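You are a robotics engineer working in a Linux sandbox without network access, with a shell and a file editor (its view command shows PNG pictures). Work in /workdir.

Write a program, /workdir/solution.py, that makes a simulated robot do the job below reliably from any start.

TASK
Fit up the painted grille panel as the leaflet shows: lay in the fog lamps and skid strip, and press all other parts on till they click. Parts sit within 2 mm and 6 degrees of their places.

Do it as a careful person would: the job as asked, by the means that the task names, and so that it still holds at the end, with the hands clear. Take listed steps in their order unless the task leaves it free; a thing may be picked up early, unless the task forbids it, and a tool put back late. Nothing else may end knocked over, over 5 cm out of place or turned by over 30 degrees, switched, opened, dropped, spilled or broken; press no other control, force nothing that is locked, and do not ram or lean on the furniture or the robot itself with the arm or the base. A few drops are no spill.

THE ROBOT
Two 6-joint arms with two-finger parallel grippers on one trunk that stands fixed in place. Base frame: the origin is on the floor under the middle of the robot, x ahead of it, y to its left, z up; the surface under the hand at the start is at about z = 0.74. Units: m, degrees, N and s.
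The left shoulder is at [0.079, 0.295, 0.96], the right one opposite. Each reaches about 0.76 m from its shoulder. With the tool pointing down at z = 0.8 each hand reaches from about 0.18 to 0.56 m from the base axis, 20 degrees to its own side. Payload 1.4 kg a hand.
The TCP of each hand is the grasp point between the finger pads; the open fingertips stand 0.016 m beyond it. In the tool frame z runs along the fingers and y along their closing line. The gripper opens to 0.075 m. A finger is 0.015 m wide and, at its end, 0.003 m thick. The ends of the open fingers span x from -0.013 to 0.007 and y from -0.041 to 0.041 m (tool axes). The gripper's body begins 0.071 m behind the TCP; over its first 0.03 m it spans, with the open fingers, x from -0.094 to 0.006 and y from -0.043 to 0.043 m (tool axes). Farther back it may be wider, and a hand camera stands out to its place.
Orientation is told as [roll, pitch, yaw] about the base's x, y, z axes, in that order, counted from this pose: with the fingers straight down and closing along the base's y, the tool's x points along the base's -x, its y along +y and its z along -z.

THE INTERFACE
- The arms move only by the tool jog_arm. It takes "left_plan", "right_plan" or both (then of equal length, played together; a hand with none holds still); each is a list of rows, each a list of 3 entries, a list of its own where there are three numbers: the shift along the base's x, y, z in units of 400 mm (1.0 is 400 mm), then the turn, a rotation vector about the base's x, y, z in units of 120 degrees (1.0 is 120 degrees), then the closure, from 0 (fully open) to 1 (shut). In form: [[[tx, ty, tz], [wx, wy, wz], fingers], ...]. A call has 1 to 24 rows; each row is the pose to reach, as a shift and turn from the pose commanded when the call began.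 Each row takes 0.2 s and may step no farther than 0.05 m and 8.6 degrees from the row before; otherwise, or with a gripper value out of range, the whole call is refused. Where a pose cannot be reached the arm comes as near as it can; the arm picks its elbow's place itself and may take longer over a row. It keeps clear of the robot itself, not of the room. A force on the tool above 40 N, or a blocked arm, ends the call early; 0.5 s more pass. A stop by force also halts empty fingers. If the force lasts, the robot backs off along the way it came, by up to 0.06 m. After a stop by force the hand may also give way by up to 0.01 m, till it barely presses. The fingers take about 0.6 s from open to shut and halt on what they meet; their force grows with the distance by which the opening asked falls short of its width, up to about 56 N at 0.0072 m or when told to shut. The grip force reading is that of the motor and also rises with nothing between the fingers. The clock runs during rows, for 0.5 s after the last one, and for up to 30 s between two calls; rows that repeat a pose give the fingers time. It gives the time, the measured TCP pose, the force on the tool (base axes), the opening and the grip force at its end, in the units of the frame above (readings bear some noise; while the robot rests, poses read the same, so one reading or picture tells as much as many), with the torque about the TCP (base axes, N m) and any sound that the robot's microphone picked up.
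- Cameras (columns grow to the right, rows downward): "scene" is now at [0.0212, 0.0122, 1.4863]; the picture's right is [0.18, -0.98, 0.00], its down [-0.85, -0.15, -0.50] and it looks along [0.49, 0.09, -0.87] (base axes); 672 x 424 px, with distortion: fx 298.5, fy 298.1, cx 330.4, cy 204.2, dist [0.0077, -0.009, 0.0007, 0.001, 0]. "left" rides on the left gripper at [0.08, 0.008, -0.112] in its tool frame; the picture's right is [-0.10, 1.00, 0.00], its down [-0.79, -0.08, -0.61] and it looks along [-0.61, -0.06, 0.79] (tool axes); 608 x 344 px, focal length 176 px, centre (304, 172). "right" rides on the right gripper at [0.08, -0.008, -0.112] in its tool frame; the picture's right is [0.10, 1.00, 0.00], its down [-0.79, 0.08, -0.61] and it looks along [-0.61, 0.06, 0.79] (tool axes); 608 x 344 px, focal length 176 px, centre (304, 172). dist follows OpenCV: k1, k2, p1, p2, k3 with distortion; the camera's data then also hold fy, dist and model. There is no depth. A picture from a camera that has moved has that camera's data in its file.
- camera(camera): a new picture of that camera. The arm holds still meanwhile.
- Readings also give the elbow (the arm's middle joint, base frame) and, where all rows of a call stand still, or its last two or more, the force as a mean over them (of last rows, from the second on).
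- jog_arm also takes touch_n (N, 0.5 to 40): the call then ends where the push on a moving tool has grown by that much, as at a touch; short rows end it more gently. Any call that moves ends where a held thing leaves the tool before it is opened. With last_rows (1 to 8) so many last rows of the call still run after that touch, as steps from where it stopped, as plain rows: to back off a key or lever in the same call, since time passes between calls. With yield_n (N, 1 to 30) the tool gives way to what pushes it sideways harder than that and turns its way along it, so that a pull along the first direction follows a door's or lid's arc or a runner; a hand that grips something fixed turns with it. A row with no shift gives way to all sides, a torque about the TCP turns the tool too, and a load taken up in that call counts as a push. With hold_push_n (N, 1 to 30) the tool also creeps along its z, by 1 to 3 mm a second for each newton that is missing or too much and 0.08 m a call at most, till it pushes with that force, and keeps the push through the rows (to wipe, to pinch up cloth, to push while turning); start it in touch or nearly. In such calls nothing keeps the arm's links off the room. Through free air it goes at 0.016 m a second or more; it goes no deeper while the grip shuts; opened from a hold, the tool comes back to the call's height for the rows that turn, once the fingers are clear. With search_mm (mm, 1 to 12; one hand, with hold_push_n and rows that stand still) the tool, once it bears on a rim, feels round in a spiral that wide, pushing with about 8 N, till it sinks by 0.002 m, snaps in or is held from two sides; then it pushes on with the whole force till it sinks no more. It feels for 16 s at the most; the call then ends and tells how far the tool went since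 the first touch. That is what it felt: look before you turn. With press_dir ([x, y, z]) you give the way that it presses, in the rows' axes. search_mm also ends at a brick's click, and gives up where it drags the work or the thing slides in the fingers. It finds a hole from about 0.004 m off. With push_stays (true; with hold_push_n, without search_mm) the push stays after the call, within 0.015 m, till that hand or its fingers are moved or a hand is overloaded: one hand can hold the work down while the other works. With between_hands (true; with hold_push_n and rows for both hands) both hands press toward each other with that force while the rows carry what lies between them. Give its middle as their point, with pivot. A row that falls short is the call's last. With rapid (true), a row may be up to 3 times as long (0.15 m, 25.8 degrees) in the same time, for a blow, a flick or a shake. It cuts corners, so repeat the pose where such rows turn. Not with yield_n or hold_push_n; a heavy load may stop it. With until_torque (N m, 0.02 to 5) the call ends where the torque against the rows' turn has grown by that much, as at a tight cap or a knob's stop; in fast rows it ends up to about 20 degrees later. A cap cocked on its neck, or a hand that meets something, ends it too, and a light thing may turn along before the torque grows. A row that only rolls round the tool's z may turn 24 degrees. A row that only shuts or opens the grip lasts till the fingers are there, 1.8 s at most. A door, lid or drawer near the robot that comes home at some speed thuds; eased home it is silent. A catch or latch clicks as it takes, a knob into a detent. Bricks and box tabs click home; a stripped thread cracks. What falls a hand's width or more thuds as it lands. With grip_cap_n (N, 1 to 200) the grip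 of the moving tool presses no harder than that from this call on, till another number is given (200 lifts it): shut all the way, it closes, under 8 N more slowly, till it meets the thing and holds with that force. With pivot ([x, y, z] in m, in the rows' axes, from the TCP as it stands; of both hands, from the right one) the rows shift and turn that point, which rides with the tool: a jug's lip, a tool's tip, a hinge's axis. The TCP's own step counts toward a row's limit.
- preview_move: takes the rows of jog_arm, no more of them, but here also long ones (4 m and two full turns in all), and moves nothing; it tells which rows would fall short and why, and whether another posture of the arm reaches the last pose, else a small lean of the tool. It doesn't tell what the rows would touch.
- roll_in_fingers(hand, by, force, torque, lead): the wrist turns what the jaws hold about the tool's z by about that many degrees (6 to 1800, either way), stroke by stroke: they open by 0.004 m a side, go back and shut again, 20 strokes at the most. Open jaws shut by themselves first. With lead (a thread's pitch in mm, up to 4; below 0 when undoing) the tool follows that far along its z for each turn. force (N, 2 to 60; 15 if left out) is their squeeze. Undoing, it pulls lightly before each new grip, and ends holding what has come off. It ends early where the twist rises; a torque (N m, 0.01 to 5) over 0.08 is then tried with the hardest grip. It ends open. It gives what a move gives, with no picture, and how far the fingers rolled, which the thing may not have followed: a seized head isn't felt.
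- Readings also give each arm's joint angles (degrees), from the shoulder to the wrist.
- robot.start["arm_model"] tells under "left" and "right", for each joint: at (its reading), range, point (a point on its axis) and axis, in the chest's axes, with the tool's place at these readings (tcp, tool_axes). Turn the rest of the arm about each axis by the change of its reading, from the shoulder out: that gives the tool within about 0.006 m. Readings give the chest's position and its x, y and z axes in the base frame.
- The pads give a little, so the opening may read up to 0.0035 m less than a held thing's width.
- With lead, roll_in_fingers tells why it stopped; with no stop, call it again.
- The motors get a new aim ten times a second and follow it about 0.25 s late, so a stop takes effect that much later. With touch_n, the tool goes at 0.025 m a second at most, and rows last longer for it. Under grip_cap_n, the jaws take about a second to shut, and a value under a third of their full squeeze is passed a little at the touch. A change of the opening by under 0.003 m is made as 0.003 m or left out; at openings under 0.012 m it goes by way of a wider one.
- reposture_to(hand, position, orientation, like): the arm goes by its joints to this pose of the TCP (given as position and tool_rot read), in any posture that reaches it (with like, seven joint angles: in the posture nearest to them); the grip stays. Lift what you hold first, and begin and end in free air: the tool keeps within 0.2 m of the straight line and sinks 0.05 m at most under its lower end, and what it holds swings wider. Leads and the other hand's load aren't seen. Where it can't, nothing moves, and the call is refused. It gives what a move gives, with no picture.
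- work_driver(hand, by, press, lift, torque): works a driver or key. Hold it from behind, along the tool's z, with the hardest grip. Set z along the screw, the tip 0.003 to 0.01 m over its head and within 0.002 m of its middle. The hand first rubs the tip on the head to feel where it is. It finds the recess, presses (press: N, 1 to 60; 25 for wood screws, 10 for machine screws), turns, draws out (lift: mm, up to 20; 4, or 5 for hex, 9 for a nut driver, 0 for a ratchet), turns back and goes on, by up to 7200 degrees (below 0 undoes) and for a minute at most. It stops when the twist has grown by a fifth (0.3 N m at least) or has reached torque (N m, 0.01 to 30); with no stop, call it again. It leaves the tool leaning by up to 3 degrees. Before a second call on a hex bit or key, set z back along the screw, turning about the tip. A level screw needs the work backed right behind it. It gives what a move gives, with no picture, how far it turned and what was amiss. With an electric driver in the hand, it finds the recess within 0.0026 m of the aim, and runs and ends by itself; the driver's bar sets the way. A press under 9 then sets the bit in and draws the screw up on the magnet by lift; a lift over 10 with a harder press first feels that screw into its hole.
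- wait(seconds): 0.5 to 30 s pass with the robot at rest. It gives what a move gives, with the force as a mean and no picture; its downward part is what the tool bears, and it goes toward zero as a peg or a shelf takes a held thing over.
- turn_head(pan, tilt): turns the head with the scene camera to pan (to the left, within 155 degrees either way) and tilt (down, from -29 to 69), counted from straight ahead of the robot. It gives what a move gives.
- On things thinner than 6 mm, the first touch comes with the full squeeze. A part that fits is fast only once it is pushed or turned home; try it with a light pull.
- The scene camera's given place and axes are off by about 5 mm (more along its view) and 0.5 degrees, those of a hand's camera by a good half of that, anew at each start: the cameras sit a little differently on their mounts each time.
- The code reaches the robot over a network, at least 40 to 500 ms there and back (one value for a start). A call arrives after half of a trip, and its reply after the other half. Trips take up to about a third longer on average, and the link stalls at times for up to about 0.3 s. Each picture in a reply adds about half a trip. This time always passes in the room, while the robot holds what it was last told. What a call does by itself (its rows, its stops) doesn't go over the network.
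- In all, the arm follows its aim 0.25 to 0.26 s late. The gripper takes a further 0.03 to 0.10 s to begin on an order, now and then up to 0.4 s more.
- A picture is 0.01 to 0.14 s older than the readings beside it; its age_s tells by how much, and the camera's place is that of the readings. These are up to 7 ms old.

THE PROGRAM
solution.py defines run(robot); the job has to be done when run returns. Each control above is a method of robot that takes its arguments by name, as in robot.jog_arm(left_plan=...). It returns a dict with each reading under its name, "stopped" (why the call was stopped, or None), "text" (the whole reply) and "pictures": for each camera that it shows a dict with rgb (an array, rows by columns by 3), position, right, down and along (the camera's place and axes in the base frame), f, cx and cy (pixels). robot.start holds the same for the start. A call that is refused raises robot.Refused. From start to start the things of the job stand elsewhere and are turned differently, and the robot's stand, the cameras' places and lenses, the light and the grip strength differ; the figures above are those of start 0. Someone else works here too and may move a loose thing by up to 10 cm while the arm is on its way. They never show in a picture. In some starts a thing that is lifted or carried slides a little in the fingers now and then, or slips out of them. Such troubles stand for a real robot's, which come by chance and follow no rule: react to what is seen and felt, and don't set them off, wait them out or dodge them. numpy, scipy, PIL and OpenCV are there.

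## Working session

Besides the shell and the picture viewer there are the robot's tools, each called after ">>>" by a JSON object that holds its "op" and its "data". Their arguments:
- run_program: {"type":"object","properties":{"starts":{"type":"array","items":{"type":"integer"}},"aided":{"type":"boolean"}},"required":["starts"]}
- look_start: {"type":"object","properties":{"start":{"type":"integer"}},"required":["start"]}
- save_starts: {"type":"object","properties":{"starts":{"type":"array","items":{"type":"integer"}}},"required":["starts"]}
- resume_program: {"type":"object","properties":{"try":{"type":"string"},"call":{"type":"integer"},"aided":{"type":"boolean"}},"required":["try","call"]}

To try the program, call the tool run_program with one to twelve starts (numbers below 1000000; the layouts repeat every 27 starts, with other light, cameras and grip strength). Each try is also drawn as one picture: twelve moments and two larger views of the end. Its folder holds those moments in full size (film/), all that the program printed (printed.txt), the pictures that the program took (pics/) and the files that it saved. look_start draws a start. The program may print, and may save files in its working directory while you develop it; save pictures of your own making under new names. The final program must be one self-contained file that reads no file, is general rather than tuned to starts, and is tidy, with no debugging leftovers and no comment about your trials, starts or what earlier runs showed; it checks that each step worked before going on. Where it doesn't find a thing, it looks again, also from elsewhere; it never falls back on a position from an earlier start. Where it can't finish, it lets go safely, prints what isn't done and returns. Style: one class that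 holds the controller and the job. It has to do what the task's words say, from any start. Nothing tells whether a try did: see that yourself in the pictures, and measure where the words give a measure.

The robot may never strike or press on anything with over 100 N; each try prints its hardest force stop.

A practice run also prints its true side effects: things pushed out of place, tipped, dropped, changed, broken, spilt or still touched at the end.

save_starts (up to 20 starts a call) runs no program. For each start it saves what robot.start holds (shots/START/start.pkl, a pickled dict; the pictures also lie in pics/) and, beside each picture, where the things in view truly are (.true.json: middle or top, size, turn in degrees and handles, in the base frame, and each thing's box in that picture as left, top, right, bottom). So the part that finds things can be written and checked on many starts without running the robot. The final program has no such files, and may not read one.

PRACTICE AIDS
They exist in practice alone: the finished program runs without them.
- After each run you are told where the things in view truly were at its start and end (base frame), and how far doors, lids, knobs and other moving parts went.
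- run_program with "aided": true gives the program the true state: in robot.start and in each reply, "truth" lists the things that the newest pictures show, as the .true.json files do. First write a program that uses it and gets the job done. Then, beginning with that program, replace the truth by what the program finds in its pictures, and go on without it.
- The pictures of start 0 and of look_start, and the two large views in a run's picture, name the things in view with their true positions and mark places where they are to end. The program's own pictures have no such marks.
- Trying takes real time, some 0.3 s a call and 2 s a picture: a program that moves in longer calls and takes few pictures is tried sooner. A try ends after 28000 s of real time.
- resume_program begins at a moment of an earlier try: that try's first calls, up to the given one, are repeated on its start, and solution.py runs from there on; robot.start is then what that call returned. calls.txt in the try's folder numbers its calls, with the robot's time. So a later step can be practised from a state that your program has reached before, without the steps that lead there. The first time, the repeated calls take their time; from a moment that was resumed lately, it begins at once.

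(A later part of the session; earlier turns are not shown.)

>>> {"op": "run_program", "data": {"starts": [3012,3013,3014,3015,3016,3017,3018,3019,3020,3021,3022,3023]}}

```text
start 3012: the program ran to its end; ended at 2054 s after 969 calls; force stops 0; side effects: none; picture: runs/044_start3012/film.png
truly, at the start (base frame, m): fog lamp middle [0.48, 0.266, 0.758], turned 5.0 degrees; fog lamp middle [0.558, 0.471, 0.758], turned 21.0 degrees; skid strip middle [0.421, -0.467, 0.746], turned 3.0 degrees; longest chrome slat middle [0.216, 0.063, 0.747], turned 103.0 degrees; long chrome slat middle [0.331, -0.133, 0.747], turned -94.0 degrees; short chrome slat middle [0.276, -0.211, 0.747], turned 101.0 degrees; shortest chrome slat middle [0.291, 0.147, 0.747], turned -73.0 degrees; lamp ring middle [0.561, 0.365, 0.749], turned -132.0 degrees; lamp ring middle [0.599, 0.147, 0.749], turned -143.0 degrees; running lamp middle [0.327, 0.289, 0.749], turned -39.0 degrees; running lamp middle [0.233, 0.314, 0.749], turned 43.0 degrees; parking sensor middle [0.642, -0.077, 0.75], turned -99.0 degrees; parking sensor middle [0.517, -0.527, 0.75], turned -59.0 degrees; radar cover middle [0.452, -0.32, 0.748], turned -34.0 degrees; front camera middle [0.381, -0.28, 0.751], turned -117.0 degrees; towing eye cover middle [0.68, -0.329, 0.748], turned 170.0 degrees
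truly, at the end (base frame, m): fog lamp middle [0.445, 0.157, 0.776], turned 110.0 degrees; fog lamp middle [0.466, -0.215, 0.776], turned -3.0 degrees; skid strip middle [0.368, -0.034, 0.777], turned 93.0 degrees; longest chrome slat middle [0.527, -0.025, 0.779], turned 93.0 degrees; long chrome slat middle [0.499, -0.027, 0.779], turned -87.0 degrees; short chrome slat middle [0.471, -0.028, 0.779], turned 93.0 degrees; shortest chrome slat middle [0.443, -0.03, 0.779], turned -87.0 degrees; lamp ring middle [0.445, 0.157, 0.783], turned -21.0 degrees; lamp ring middle [0.466, -0.215, 0.783], turned 21.0 degrees; running lamp middle [0.51, 0.162, 0.776], turned -87.0 degrees; running lamp middle [0.532, -0.213, 0.776], turned -87.0 degrees; parking sensor middle [0.412, 0.093, 0.772], turned -74.0 degrees; parking sensor middle [0.426, -0.155, 0.772], turned 82.0 degrees; radar cover middle [0.402, 0.028, 0.775], turned 94.0 degrees; front camera middle [0.405, -0.032, 0.775], turned 93.0 degrees; towing eye cover middle [0.409, -0.092, 0.775], turned -178.0 degrees
Trouble: the left arm was held up (stopped in row 9 (left hand): the held thing left the tool; the commanded pose is now the measured one).

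start 3013: the program ran to its end; ended at 3098 s after 1263 calls; force stops 0; side effects: none; picture: runs/044_start3013/film.png
truly, at the start (base frame, m): fog lamp middle [0.472, 0.463, 0.758], turned 18.0 degrees; fog lamp middle [0.714, 0.333, 0.758], turned -36.0 degrees; skid strip middle [0.348, -0.435, 0.746], turned -5.0 degrees; longest chrome slat middle [0.263, 0.232, 0.747], turned -99.0 degrees; long chrome slat middle [0.26, -0.111, 0.747], turned 84.0 degrees; short chrome slat middle [0.21, -0.119, 0.747], turned -88.0 degrees; shortest chrome slat middle [0.323, 0.208, 0.747], turned -79.0 degrees; lamp ring middle [0.564, 0.329, 0.749], turned -18.0 degrees; lamp ring middle [0.368, 0.348, 0.749], turned -88.0 degrees; running lamp middle [0.649, 0.431, 0.749], turned -93.0 degrees; running lamp middle [0.465, 0.321, 0.749], turned 111.0 degrees; parking sensor middle [0.603, -0.139, 0.75], turned -3.0 degrees; parking sensor middle [0.376, -0.368, 0.75], turned -77.0 degrees; radar cover middle [0.544, -0.411, 0.748], turned -120.0 degrees; front camera middle [0.453, -0.291, 0.751], turned 139.0 degrees; towing eye cover middle [0.342, -0.531, 0.748], turned 23.0 degrees
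truly, at the end (base frame, m): fog lamp middle [0.461, 0.178, 0.776], turned -114.0 degrees; fog lamp middle [0.429, -0.192, 0.776], turned -101.0 degrees; skid strip middle [0.357, 0.001, 0.777], turned 85.0 degrees; longest chrome slat middle [0.517, -0.013, 0.779], turned -95.0 degrees; long chrome slat middle [0.489, -0.011, 0.779], turned 85.0 degrees; short chrome slat middle [0.461, -0.008, 0.779], turned 85.0 degrees; shortest chrome slat middle [0.433, -0.006, 0.779], turned -95.0 degrees; lamp ring middle [0.461, 0.178, 0.783], turned 155.0 degrees; lamp ring middle [0.429, -0.192, 0.783], turned -56.0 degrees; running lamp middle [0.494, -0.2, 0.776], turned 85.0 degrees; running lamp middle [0.527, 0.175, 0.776], turned -95.0 degrees; parking sensor middle [0.42, 0.12, 0.772], turned 32.0 degrees; parking sensor middle [0.398, -0.127, 0.772], turned 104.0 degrees; radar cover middle [0.4, 0.057, 0.775], turned -95.0 degrees; front camera middle [0.395, -0.003, 0.775], turned 85.0 degrees; towing eye cover middle [0.39, -0.062, 0.775], turned 87.0 degrees
Trouble: the fingers don't get round the push rivet.
Trouble: the fingers missed the push rivet.
Trouble: the fingers don't get round the push rivet.
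Trouble: the fingers don't get round the push rivet.
Trouble: the fingers don't get round the push rivet.
Trouble: the fingers don't get round the push rivet.
Trouble: no push rivet is in sight.
Trouble: no push rivet is in sight.
Trouble: the push rivet is out of reach.
Trouble: the push rivet is out of reach.
Trouble: the push rivet is out of reach.
Not done: push rivet

start 3014: the program ran to its end; ended at 2083 s after 911 calls; force stops 0; side effects: none; picture: runs/044_start3014/film.png
truly, at the start (base frame, m): fog lamp middle [0.327, 0.555, 0.758], turned 84.0 degrees; fog lamp middle [0.593, 0.334, 0.758], turned -137.0 degrees; skid strip middle [0.49, -0.37, 0.746], turned -174.0 degrees; longest chrome slat middle [0.298, 0.151, 0.747], turned -89.0 degrees; long chrome slat middle [0.34, 0.021, 0.747], turned -85.0 degrees; short chrome slat middle [0.262, -0.117, 0.747], turned -92.0 degrees; shortest chrome slat middle [0.357, 0.306, 0.747], turned -93.0 degrees; lamp ring middle [0.426, 0.369, 0.749], turned -143.0 degrees; lamp ring middle [0.54, 0.534, 0.749], turned 60.0 degrees; running lamp middle [0.364, 0.459, 0.749], turned -139.0 degrees; running lamp middle [0.429, 0.522, 0.749], turned -98.0 degrees; parking sensor middle [0.357, -0.182, 0.75], turned 148.0 degrees; parking sensor middle [0.444, -0.45, 0.75], turned 34.0 degrees; radar cover middle [0.45, -0.291, 0.748], turned 23.0 degrees; front camera middle [0.652, -0.159, 0.751], turned -12.0 degrees; towing eye cover middle [0.604, -0.253, 0.748], turned -176.0 degrees
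truly, at the end (base frame, m): fog lamp middle [0.499, 0.253, 0.776], turned 62.0 degrees; fog lamp middle [0.501, -0.119, 0.776], turned 108.0 degrees; skid strip middle [0.412, 0.066, 0.777], turned -90.0 degrees; longest chrome slat middle [0.572, 0.067, 0.779], turned 90.0 degrees; long chrome slat middle [0.544, 0.067, 0.779], turned 90.0 degrees; short chrome slat middle [0.516, 0.067, 0.779], turned -90.0 degrees; shortest chrome slat middle [0.488, 0.066, 0.779], turned 90.0 degrees; lamp ring middle [0.499, 0.252, 0.783], turned 133.0 degrees; lamp ring middle [0.501, -0.12, 0.783], turned -31.0 degrees; running lamp middle [0.565, 0.255, 0.776], turned -90.0 degrees; running lamp middle [0.567, -0.121, 0.776], turned -90.0 degrees; parking sensor middle [0.465, -0.058, 0.772], turned -108.0 degrees; parking sensor middle [0.464, 0.19, 0.772], turned -168.0 degrees; radar cover middle [0.45, 0.126, 0.775], turned 90.0 degrees; front camera middle [0.45, 0.066, 0.775], turned 90.0 degrees; towing eye cover middle [0.451, 0.006, 0.775], turned -146.0 degrees
Trouble: the running lamp isn't where it was seen.

start 3015: the program ran to its end; ended at 1975 s after 966 calls; force stops 0; side effects: none; picture: runs/044_start3015/film.png
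truly, at the start (base frame, m): fog lamp middle [0.205, 0.388, 0.758], turned 7.0 degrees; fog lamp middle [0.566, 0.428, 0.758], turned -76.0 degrees; skid strip middle [0.452, -0.365, 0.746], turned 2.0 degrees; longest chrome slat middle [0.205, 0.218, 0.747], turned -85.0 degrees; long chrome slat middle [0.259, -0.089, 0.747], turned -85.0 degrees; short chrome slat middle [0.181, 0.012, 0.747], turned 101.0 degrees; shortest chrome slat middle [0.261, 0.262, 0.747], turned 121.0 degrees; lamp ring middle [0.483, 0.435, 0.749], turned 18.0 degrees; lamp ring middle [0.428, 0.523, 0.749], turned 13.0 degrees; running lamp middle [0.3, 0.398, 0.749], turned -38.0 degrees; running lamp middle [0.265, 0.558, 0.749], turned -112.0 degrees; parking sensor middle [0.461, -0.31, 0.75], turned 106.0 degrees; parking sensor middle [0.278, -0.414, 0.75], turned 2.0 degrees; radar cover middle [0.623, -0.205, 0.748], turned -134.0 degrees; front camera middle [0.2, -0.141, 0.751], turned 110.0 degrees; towing eye cover middle [0.489, -0.184, 0.748], turned 80.0 degrees
truly, at the end (base frame, m): fog lamp middle [0.443, -0.087, 0.776], turned -156.0 degrees; fog lamp middle [0.408, 0.283, 0.776], turned 22.0 degrees; skid strip middle [0.338, 0.09, 0.777], turned 95.0 degrees; longest chrome slat middle [0.497, 0.105, 0.779], turned 95.0 degrees; long chrome slat middle [0.469, 0.102, 0.779], turned -85.0 degrees; short chrome slat middle [0.442, 0.1, 0.779], turned 95.0 degrees; shortest chrome slat middle [0.414, 0.097, 0.779], turned 96.0 degrees; lamp ring middle [0.408, 0.283, 0.783], turned -32.0 degrees; lamp ring middle [0.443, -0.087, 0.783], turned 77.0 degrees; running lamp middle [0.509, -0.083, 0.776], turned -85.0 degrees; running lamp middle [0.474, 0.291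, 0.776], turned 96.0 degrees; parking sensor middle [0.378, 0.218, 0.772], turned -98.0 degrees; parking sensor middle [0.401, -0.029, 0.772], turned -38.0 degrees; radar cover middle [0.37, 0.153, 0.775], turned -85.0 degrees; front camera middle [0.376, 0.093, 0.775], turned 95.0 degrees; towing eye cover middle [0.381, 0.034, 0.775], turned -42.0 degrees
Trouble: the longest chrome slat is out of reach.
Trouble: the longest chrome slat is out of reach.
Trouble: the longest chrome slat is out of reach.

start 3016: the program ran to its end; ended at 1854 s after 908 calls; force stops 0; side effects: none; picture: runs/044_start3016/film.png
truly, at the start (base frame, m): fog lamp middle [0.29, 0.223, 0.758], turned -10.0 degrees; fog lamp middle [0.31, 0.313, 0.758], turned 0.0 degrees; skid strip middle [0.407, -0.52, 0.746], turned 1.0 degrees; longest chrome slat middle [0.242, 0.027, 0.747], turned -94.0 degrees; long chrome slat middle [0.295, -0.239, 0.747], turned -87.0 degrees; short chrome slat middle [0.234, -0.229, 0.747], turned -92.0 degrees; shortest chrome slat middle [0.315, 0.079, 0.747], turned 103.0 degrees; lamp ring middle [0.449, 0.263, 0.749], turned -108.0 degrees; lamp ring middle [0.558, 0.237, 0.749], turned -163.0 degrees; running lamp middle [0.38, 0.367, 0.749], turned 106.0 degrees; running lamp middle [0.476, 0.392, 0.749], turned -1.0 degrees; parking sensor middle [0.68, -0.429, 0.75], turned -116.0 degrees; radar cover middle [0.455, -0.403, 0.748], turned 104.0 degrees; front camera middle [0.427, -0.584, 0.751], turned 94.0 degrees; towing eye cover middle [0.297, -0.045, 0.748], turned -49.0 degrees; push rivet middle [0.353, -0.339, 0.746], turned -34.0 degrees
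truly, at the end (base frame, m): fog lamp middle [0.463, -0.27, 0.776], turned -75.0 degrees; fog lamp middle [0.458, 0.102, 0.776], turned 110.0 degrees; skid strip middle [0.372, -0.085, 0.777], turned 91.0 degrees; longest chrome slat middle [0.532, -0.083, 0.779], turned 91.0 degrees; long chrome slat middle [0.504, -0.083, 0.779], turned -89.0 degrees; short chrome slat middle [0.476, -0.084, 0.779], turned -89.0 degrees; shortest chrome slat middle [0.448, -0.084, 0.779], turned 91.0 degrees; lamp ring middle [0.463, -0.27, 0.783], turned -61.0 degrees; lamp ring middle [0.458, 0.102, 0.783], turned -16.0 degrees; running lamp middle [0.524, 0.105, 0.776], turned 91.0 degrees; running lamp middle [0.529, -0.271, 0.776], turned -89.0 degrees; parking sensor middle [0.423, 0.04, 0.772], turned -109.0 degrees; parking sensor middle [0.426, -0.208, 0.772], turned -27.0 degrees; radar cover middle [0.409, -0.024, 0.775], turned 91.0 degrees; front camera middle [0.41, -0.084, 0.775], turned 91.0 degrees; towing eye cover middle [0.411, -0.144, 0.775], turned -175.0 degrees

start 3017: the program ran to its end; ended at 2085 s after 906 calls; force stops 0; side effects: none; picture: runs/044_start3017/film.png
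truly, at the start (base frame, m): fog lamp middle [0.577, 0.399, 0.758], turned 17.0 degrees; fog lamp middle [0.697, 0.29, 0.758], turned 136.0 degrees; skid strip middle [0.623, -0.194, 0.746], turned -104.0 degrees; longest chrome slat middle [0.312, 0.16, 0.747], turned -92.0 degrees; long chrome slat middle [0.332, -0.12, 0.747], turned -93.0 degrees; short chrome slat middle [0.291, -0.119, 0.747], turned -97.0 degrees; shortest chrome slat middle [0.384, 0.216, 0.747], turned -80.0 degrees; lamp ring middle [0.386, 0.482, 0.749], turned -65.0 degrees; lamp ring middle [0.581, 0.266, 0.749], turned -108.0 degrees; running lamp middle [0.379, 0.084, 0.749], turned -175.0 degrees; running lamp middle [0.423, 0.365, 0.749], turned 108.0 degrees; parking sensor middle [0.422, -0.275, 0.75], turned 23.0 degrees; parking sensor middle [0.505, -0.299, 0.75], turned 152.0 degrees; radar cover middle [0.49, -0.402, 0.748], turned 69.0 degrees; front camera middle [0.327, -0.434, 0.751], turned 79.0 degrees; towing eye cover middle [0.58, -0.405, 0.748], turned 61.0 degrees
truly, at the end (base frame, m): fog lamp middle [0.535, 0.181, 0.776], turned -16.0 degrees; fog lamp middle [0.493, -0.188, 0.776], turned 79.0 degrees; skid strip middle [0.427, 0.007, 0.777], turned -97.0 degrees; longest chrome slat middle [0.586, -0.012, 0.779], turned -97.0 degrees; long chrome slat middle [0.558, -0.009, 0.779], turned -97.0 degrees; short chrome slat middle [0.53, -0.005, 0.779], turned -97.0 degrees; shortest chrome slat middle [0.503, -0.002, 0.779], turned -97.0 degrees; lamp ring middle [0.536, 0.181, 0.783], turned 56.0 degrees; lamp ring middle [0.493, -0.188, 0.783], turned 136.0 degrees; running lamp middle [0.559, -0.198, 0.776], turned -97.0 degrees; running lamp middle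 [0.602, 0.176, 0.776], turned 83.0 degrees; parking sensor middle [0.465, -0.123, 0.772], turned -37.0 degrees; parking sensor middle [0.493, 0.124, 0.772], turned 142.0 degrees; radar cover middle [0.472, 0.062, 0.775], turned 83.0 degrees; front camera middle [0.465, 0.002, 0.775], turned 83.0 degrees; towing eye cover middle [0.458, -0.057, 0.775], turned 81.0 degrees

start 3018: the program ran to its end; ended at 1526 s after 489 calls; force stops 1, the hardest at 40 N; side effects: none; picture: runs/044_start3018/film.png
truly, at the start (base frame, m): fog lamp middle [0.523, 0.491, 0.758], turned -163.0 degrees; fog lamp middle [0.586, 0.306, 0.758], turned 121.0 degrees; skid strip middle [0.503, -0.423, 0.746], turned -170.0 degrees; longest chrome slat middle [0.265, 0.175, 0.747], turned -82.0 degrees; long chrome slat middle [0.36, -0.095, 0.747], turned -90.0 degrees; short chrome slat middle [0.231, 0.102, 0.747], turned -88.0 degrees; shortest chrome slat middle [0.326, 0.114, 0.747], turned -84.0 degrees; lamp ring middle [0.607, 0.404, 0.749], turned -91.0 degrees; lamp ring middle [0.364, 0.496, 0.749], turned 35.0 degrees; running lamp middle [0.264, 0.343, 0.749], turned -143.0 degrees; running lamp middle [0.423, 0.397, 0.749], turned -95.0 degrees; parking sensor middle [0.596, 0.145, 0.75], turned 77.0 degrees; parking sensor middle [0.689, -0.169, 0.75], turned 36.0 degrees; radar cover middle [0.311, -0.207, 0.748], turned 77.0 degrees; front camera middle [0.633, -0.008, 0.751], turned -158.0 degrees; towing eye cover middle [0.612, -0.065, 0.748], turned 42.0 degrees
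truly, at the end (base frame, m): fog lamp middle [0.523, 0.491, 0.758], turned -163.0 degrees; fog lamp middle [0.586, 0.306, 0.758], turned 121.0 degrees; skid strip middle [0.503, -0.423, 0.746], turned -170.0 degrees; longest chrome slat middle [0.536, -0.002, 0.777], turned -87.0 degrees; long chrome slat middle [0.275, -0.07, 0.747], turned -93.0 degrees; short chrome slat middle [0.231, 0.102, 0.747], turned -88.0 degrees; shortest chrome slat middle [0.326, 0.114, 0.747], turned -84.0 degrees; lamp ring middle [0.607, 0.404, 0.749], turned -91.0 degrees; lamp ring middle [0.364, 0.496, 0.749], turned 35.0 degrees; running lamp middle [0.264, 0.343, 0.749], turned -143.0 degrees; running lamp middle [0.423, 0.397, 0.749], turned -95.0 degrees; parking sensor middle [0.596, 0.145, 0.75], turned 77.0 degrees; parking sensor middle [0.689, -0.169, 0.75], turned 36.0 degrees; radar cover middle [0.311, -0.207, 0.748], turned 77.0 degrees; front camera middle [0.403, 0.556, 0.751], turned -116.0 degrees; towing eye cover middle [0.612, -0.065, 0.748], turned 42.0 degrees
Trouble: the longest chrome slat isn't home.
Trouble: the left arm was held up (stopped in row 1 (left hand): the force on the tool passed its limit at 40 N (the readings are from after the stop); the commanded pose is now the measured one).
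Trouble: no longest chrome slat is in sight.
Trouble: no longest chrome slat is in sight.
Trouble: no longest chrome slat is in sight.
Trouble: no longest chrome slat is in sight.
Trouble: no longest chrome slat is in sight.
Trouble: no longest chrome slat is in sight.
Not done: longest chrome slat, long chrome slat, short chrome slat, shortest chrome slat, fog lamp, fog lamp, lamp ring, lamp ring, running lamp, running lamp, parking sensor, parking sensor, towing eye cover, front camera, radar cover, skid strip, push rivet, push rivet, push rivet, push rivet

start 3019: the program ran to its end; ended at 2448 s after 1218 calls; force stops 0; side effects: none; picture: runs/044_start3019/film.png
truly, at the start (base frame, m): fog lamp middle [0.619, 0.261, 0.758], turned -122.0 degrees; fog lamp middle [0.735, 0.225, 0.758], turned 125.0 degrees; skid strip middle [0.672, -0.553, 0.746], turned -8.0 degrees; longest chrome slat middle [0.368, 0.023, 0.747], turned -92.0 degrees; long chrome slat middle [0.462, -0.066, 0.747], turned 93.0 degrees; short chrome slat middle [0.379, -0.233, 0.747], turned -88.0 degrees; shortest chrome slat middle [0.419, -0.092, 0.747], turned 97.0 degrees; lamp ring middle [0.759, 0.114, 0.749], turned -134.0 degrees; lamp ring middle [0.704, 0.359, 0.749], turned -141.0 degrees; running lamp middle [0.465, 0.258, 0.749], turned -176.0 degrees; running lamp middle [0.414, 0.191, 0.749], turned -113.0 degrees; parking sensor middle [0.615, -0.425, 0.75], turned -18.0 degrees; parking sensor middle [0.418, -0.258, 0.75], turned -92.0 degrees; radar cover middle [0.384, -0.527, 0.748], turned 94.0 degrees; front camera middle [0.539, -0.424, 0.751], turned 180.0 degrees; towing eye cover middle [0.34, -0.282, 0.748], turned 103.0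 degrees
truly, at the end (base frame, m): fog lamp middle [0.579, 0.099, 0.776], turned -145.0 degrees; fog lamp middle [0.589, -0.273, 0.776], turned 28.0 degrees; skid strip middle [0.496, -0.09, 0.777], turned 91.0 degrees; longest chrome slat middle [0.656, -0.085, 0.779], turned -88.0 degrees; long chrome slat middle [0.628, -0.086, 0.779], turned -88.0 degrees; short chrome slat middle [0.6, -0.087, 0.779], turned 92.0 degrees; shortest chrome slat middle [0.572, -0.087, 0.779], turned -88.0 degrees; lamp ring middle [0.579, 0.099, 0.783], turned 151.0 degrees; lamp ring middle [0.589, -0.273, 0.783], turned -94.0 degrees; running lamp middle [0.645, 0.103, 0.776], turned -88.0 degrees; running lamp middle [0.655, -0.273, 0.776], turned 92.0 degrees; parking sensor middle [0.545, 0.036, 0.772], turned 62.0 degrees; parking sensor middle [0.551, -0.212, 0.772], turned 135.0 degrees; radar cover middle [0.532, -0.029, 0.775], turned 92.0 degrees; front camera middle [0.534, -0.088, 0.775], turned 92.0 degrees; towing eye cover middle [0.536, -0.148, 0.775], turned 107.0 degrees
Trouble: the long chrome slat isn't home.
Trouble: the seat of the running lamp isn't in sight.
Trouble: the seat of the running lamp isn't in sight.

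start 3020: the program ran to its end; ended at 1911 s after 934 calls; force stops 0; side effects: none; picture: runs/044_start3020/film.png
truly, at the start (base frame, m): fog lamp middle [0.662, 0.241, 0.758], turned 6.0 degrees; fog lamp middle [0.649, 0.079, 0.758], turned -46.0 degrees; skid strip middle [0.546, -0.439, 0.746], turned 0.0 degrees; longest chrome slat middle [0.271, 0.142, 0.747], turned -95.0 degrees; long chrome slat middle [0.506, -0.222, 0.747], turned 176.0 degrees; short chrome slat middle [0.284, -0.102, 0.747], turned -93.0 degrees; shortest chrome slat middle [0.336, 0.182, 0.747], turned 65.0 degrees; lamp ring middle [0.548, 0.33, 0.749], turned -98.0 degrees; lamp ring middle [0.531, 0.479, 0.749], turned 153.0 degrees; running lamp middle [0.607, 0.419, 0.749], turned 101.0 degrees; running lamp middle [0.359, 0.362, 0.749], turned -48.0 degrees; parking sensor middle [0.367, -0.108, 0.75], turned -148.0 degrees; parking sensor middle [0.647, -0.168, 0.75], turned 12.0 degrees; radar cover middle [0.592, -0.289, 0.748], turned 37.0 degrees; front camera middle [0.712, -0.169, 0.751], turned 67.0 degrees; towing eye cover middle [0.347, -0.171, 0.748], turned 36.0 degrees
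truly, at the end (base frame, m): fog lamp middle [0.509, 0.212, 0.776], turned 66.0 degrees; fog lamp middle [0.49, -0.159, 0.776], turned -63.0 degrees; skid strip middle [0.412, 0.031, 0.777], turned 87.0 degrees; longest chrome slat middle [0.572, 0.022, 0.779], turned -93.0 degrees; long chrome slat middle [0.544, 0.024, 0.779], turned -93.0 degrees; short chrome slat middle [0.516, 0.025, 0.779], turned -93.0 degrees; shortest chrome slat middle [0.488, 0.027, 0.779], turned 87.0 degrees; lamp ring middle [0.51, 0.212, 0.783], turned 47.0 degrees; lamp ring middle [0.49, -0.159, 0.783], turned 76.0 degrees; running lamp middle [0.556, -0.165, 0.776], turned 87.0 degrees; running lamp middle [0.576, 0.211, 0.776], turned -93.0 degrees; parking sensor middle [0.471, 0.152, 0.772], turned -110.0 degrees; parking sensor middle [0.457, -0.096, 0.772], turned 60.0 degrees; radar cover middle [0.453, 0.089, 0.775], turned 87.0 degrees; front camera middle [0.45, 0.029, 0.775], turned 87.0 degrees; towing eye cover middle [0.447, -0.031, 0.775], turned 57.0 degrees
Trouble: the fingers missed the running lamp.

start 3021: the program ran to its end; ended at 2284 s after 971 calls; force stops 0; side effects: none; picture: runs/044_start3021/film.png
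truly, at the start (base frame, m): fog lamp middle [0.454, 0.4, 0.758], turned 30.0 degrees; fog lamp middle [0.335, 0.614, 0.758], turned -147.0 degrees; skid strip middle [0.486, -0.322, 0.746], turned -86.0 degrees; longest chrome slat middle [0.263, 0.254, 0.747], turned -91.0 degrees; long chrome slat middle [0.384, 0.057, 0.747], turned -92.0 degrees; short chrome slat middle [0.324, 0.001, 0.747], turned -90.0 degrees; shortest chrome slat middle [0.363, 0.262, 0.747], turned -74.0 degrees; lamp ring middle [0.305, 0.52, 0.749], turned -142.0 degrees; lamp ring middle [0.689, 0.35, 0.749], turned 8.0 degrees; running lamp middle [0.311, 0.427, 0.749], turned -51.0 degrees; running lamp middle [0.62, 0.539, 0.749], turned -123.0 degrees; parking sensor middle [0.633, 0.049, 0.75], turned -141.0 degrees; parking sensor middle [0.744, -0.225, 0.75], turned -9.0 degrees; radar cover middle [0.283, -0.09, 0.748], turned 79.0 degrees; front camera middle [0.535, -0.204, 0.751], turned -46.0 degrees; towing eye cover middle [0.654, -0.154, 0.748], turned -86.0 degrees
truly, at the end (base frame, m): fog lamp middle [0.483, 0.323, 0.776], turned 11.0 degrees; fog lamp middle [0.527, -0.047, 0.776], turned 126.0 degrees; skid strip middle [0.486, -0.322, 0.746], turned -86.0 degrees; longest chrome slat middle [0.577, 0.146, 0.779], turned -83.0 degrees; long chrome slat middle [0.549, 0.143, 0.779], turned 97.0 degrees; short chrome slat middle [0.521, 0.14, 0.779], turned -83.0 degrees; shortest chrome slat middle [0.493, 0.136, 0.779], turned -83.0 degrees; lamp ring middle [0.483, 0.323, 0.783], turned -2.0 degrees; lamp ring middle [0.527, -0.047, 0.783], turned -83.0 degrees; running lamp middle [0.549, 0.332, 0.776], turned -83.0 degrees; running lamp middle [0.593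, -0.041, 0.776], turned 97.0 degrees; parking sensor middle [0.678, 0.064, 0.75], turned -150.0 degrees; parking sensor middle [0.484, 0.01, 0.772], turned -21.0 degrees; radar cover middle [0.283, -0.09, 0.748], turned 79.0 degrees; front camera middle [0.535, -0.204, 0.751], turned -46.0 degrees; towing eye cover middle [0.654, -0.154, 0.748], turned -86.0 degrees
Trouble: the running lamp doesn't go in.
Trouble: no parking sensor is in sight.
Trouble: no parking sensor is in sight.
Trouble: no parking sensor is in sight.
Trouble: no parking sensor is in sight.
Trouble: no parking sensor is in sight.
Trouble: no parking sensor is in sight.
Not done: parking sensor, towing eye cover, front camera, radar cover, skid strip, push rivet, push rivet, push rivet, push rivet

start 3022: the program ran to its end; ended at 1856 s after 944 calls; force stops 0; side effects: none; picture: runs/044_start3022/film.png
truly, at the start (base frame, m): fog lamp middle [0.32, 0.249, 0.758], turned -104.0 degrees; fog lamp middle [0.64, 0.049, 0.758], turned 2.0 degrees; skid strip middle [0.407, -0.623, 0.746], turned 156.0 degrees; longest chrome slat middle [0.262, -0.012, 0.747], turned -92.0 degrees; long chrome slat middle [0.304, -0.274, 0.747], turned 90.0 degrees; short chrome slat middle [0.266, -0.262, 0.747], turned -89.0 degrees; shortest chrome slat middle [0.349, -0.007, 0.747], turned -89.0 degrees; lamp ring middle [0.425, 0.166, 0.749], turned 22.0 degrees; lamp ring middle [0.285, 0.163, 0.749], turned 124.0 degrees; running lamp middle [0.451, 0.241, 0.749], turned -174.0 degrees; running lamp middle [0.358, 0.33, 0.749], turned -154.0 degrees; parking sensor middle [0.21, -0.352, 0.75], turned 68.0 degrees; parking sensor middle [0.644, -0.299, 0.75], turned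 166.0 degrees; radar cover middle [0.65, -0.118, 0.748], turned 140.0 degrees; front camera middle [0.595, -0.459, 0.751], turned -15.0 degrees; towing eye cover middle [0.642, -0.411, 0.748], turned -93.0 degrees
truly, at the end (base frame, m): fog lamp middle [0.483, 0.038, 0.776], turned -84.0 degrees; fog lamp middle [0.464, -0.334, 0.776], turned -95.0 degrees; skid strip middle [0.386, -0.143, 0.777], turned -93.0 degrees; longest chrome slat middle [0.546, -0.151, 0.779], turned 87.0 degrees; long chrome slat middle [0.518, -0.15, 0.779], turned 87.0 degrees; short chrome slat middle [0.49, -0.149, 0.779], turned -93.0 degrees; shortest chrome slat middle [0.462, -0.147, 0.779], turned -93.0 degrees; lamp ring middle [0.465, -0.334, 0.783], turned 62.0 degrees; lamp ring middle [0.483, 0.038, 0.783], turned -55.0 degrees; running lamp middle [0.531, -0.339, 0.776], turned 87.0 degrees; running lamp middle [0.549, 0.037, 0.776], turned -93.0 degrees; parking sensor middle [0.432, -0.27, 0.772], turned -76.0 degrees; parking sensor middle [0.444, -0.022, 0.772], turned -101.0 degrees; radar cover middle [0.427, -0.086, 0.775], turned 87.0 degrees; front camera middle [0.424, -0.145, 0.775], turned 86.0 degrees; towing eye cover middle [0.421, -0.205, 0.775], turned 24.0 degrees
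Trouble: the fingers don't get round the push rivet.
Trouble: the fingers don't get round the push rivet.

start 3023: the program ran to its end; ended at 2374 s after 1002 calls; force stops 0; side effects: none; picture: runs/044_start3023/film.png
truly, at the start (base frame, m): fog lamp middle [0.646, 0.175, 0.758], turned 99.0 degrees; fog lamp middle [0.692, 0.305, 0.758], turned 106.0 degrees; skid strip middle [0.581, -0.487, 0.746], turned -100.0 degrees; longest chrome slat middle [0.334, 0.155, 0.747], turned -89.0 degrees; long chrome slat middle [0.342, -0.19, 0.747], turned -90.0 degrees; short chrome slat middle [0.284, -0.181, 0.747], turned -107.0 degrees; shortest chrome slat middle [0.372, 0.126, 0.747], turned -91.0 degrees; lamp ring middle [0.563, 0.243, 0.749], turned -85.0 degrees; lamp ring middle [0.55, 0.363, 0.749], turned -78.0 degrees; running lamp middle [0.457, 0.241, 0.749], turned -133.0 degrees; running lamp middle [0.388, 0.275, 0.749], turned -109.0 degrees; parking sensor middle [0.633, 0.002, 0.75], turned -70.0 degrees; parking sensor middle [0.641, -0.075, 0.75], turned 21.0 degrees; radar cover middle [0.51, -0.418, 0.748], turned -4.0 degrees; front camera middle [0.31, -0.544, 0.751], turned 91.0 degrees; towing eye cover middle [0.431, -0.611, 0.748], turned 126.0 degrees
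truly, at the end (base frame, m): fog lamp middle [0.525, 0.108, 0.776], turned 139.0 degrees; fog lamp middle [0.506, -0.264, 0.776], turned 40.0 degrees; skid strip middle [0.428, -0.074, 0.777], turned -93.0 degrees; longest chrome slat middle [0.588, -0.082, 0.779], turned -93.0 degrees; long chrome slat middle [0.56, -0.08, 0.779], turned 87.0 degrees; short chrome slat middle [0.532, -0.079, 0.779], turned 87.0 degrees; shortest chrome slat middle [0.504, -0.077, 0.779], turned -93.0 degrees; lamp ring middle [0.507, -0.264, 0.783], turned 17.0 degrees; lamp ring middle [0.525, 0.108, 0.783], turned 57.0 degrees; running lamp middle [0.572, -0.269, 0.776], turned 87.0 degrees; running lamp middle [0.591, 0.107, 0.776], turned -93.0 degrees; parking sensor middle [0.486, 0.048, 0.772], turned 141.0 degrees; parking sensor middle [0.474, -0.2, 0.772], turned 29.0 degrees; radar cover middle [0.469, -0.016, 0.775], turned 88.0 degrees; front camera middle [0.466, -0.075, 0.775], turned 87.0 degrees; towing eye cover middle [0.463, -0.135, 0.775], turned 116.0 degrees
Trouble: the left arm was held up (stopped in row 3 (left hand): the held thing left the tool; the commanded pose is now the measured one).
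Trouble: the skid strip is out of reach.
```

```bash
cd /workdir && ls src dev && cat dev/build.sh && wc -l src/* && ls runs/044_start3018 && ls runs/044_start3018/pics | wc -l
```

```text
dev:
alltruth.py
base0.py
bias.py
bodyfit.py
build.sh
cal.pkl
cal0.pkl
cal1.pkl
cal7.pkl
calcam.py
calib.py
calib2.py
calib3.py
camtilt.py
camtilt2.py
contact.py
core.py
crop.py
depths.py
detall.py
dettest.py
diperr.py
dipq.py
dips.py
e1.py
e2.py
e21.py
e22.py
e25.py
e3.py
e4.py
e5.py
e6.py
e7.py
e8.py
e9.py
early.py
ed.py
ends.py
fallen.py
fallen2.py
far.py
far2.py
farlist.py
felt.py
fitfing.py
fitparts.py
fitshape.py
fitviews.py
fl.sh
fp.py
fric.py
full.py
gripstat.py
hasfallen.py
hooks.py
hovertest.py
kin.py
kinlib.py
lastat.py
layouts.pkl
lib.py
lifted.py
ln.sh
meas.pkl
mkresume.py
mont.py
moves.py
near.py
notice.py
oldcal.py
panel0.py
panels.pkl
phead.py
pickset.py
pics.py
pinned.py
plantest.py
presses.py
presstest.py
prevfit.py
prevfit2.py
rd.sh
res.py
rs.sh
seated.py
seefit.py
seepanel.py
setseq.py
setstat.py
settle.py
shovetest.py
sl.sh
slatgap.py
slatreg.py
slatz.py
slides.py
slips.py
stack.py
state.py
steers.py
stops.py
stripdips.py
sunk.py
swept.py
t_edge.py
t_grip.py
t_home.py
t_radar.py
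t_shove.py
topple.py
tr.py
trials.py
vis0.py
why.py

src:
a_core.py
b_shapes.py
c_vision.py
d_plan.py
e_finding.py
f_job.py
z_run.py
#!/bin/sh
# usage: build.sh [experiment.py]  (no argument: the final program)
cd /workdir; if [ -n "$1" ]; then cat src/[a-y]_*.py dev/hooks.py "$@" > solution.py; else cat src/[a-z]_*.py > solution.py; fi; python3 -m py_compile solution.py && wc -l solution.py
  186 src/a_core.py
  149 src/b_shapes.py
  183 src/c_vision.py
  333 src/d_plan.py
  236 src/e_finding.py
  701 src/f_job.py
    7 src/z_run.py
 1795 total
calls.txt
film
film.png
pics
printed.txt
solution.py
272
```

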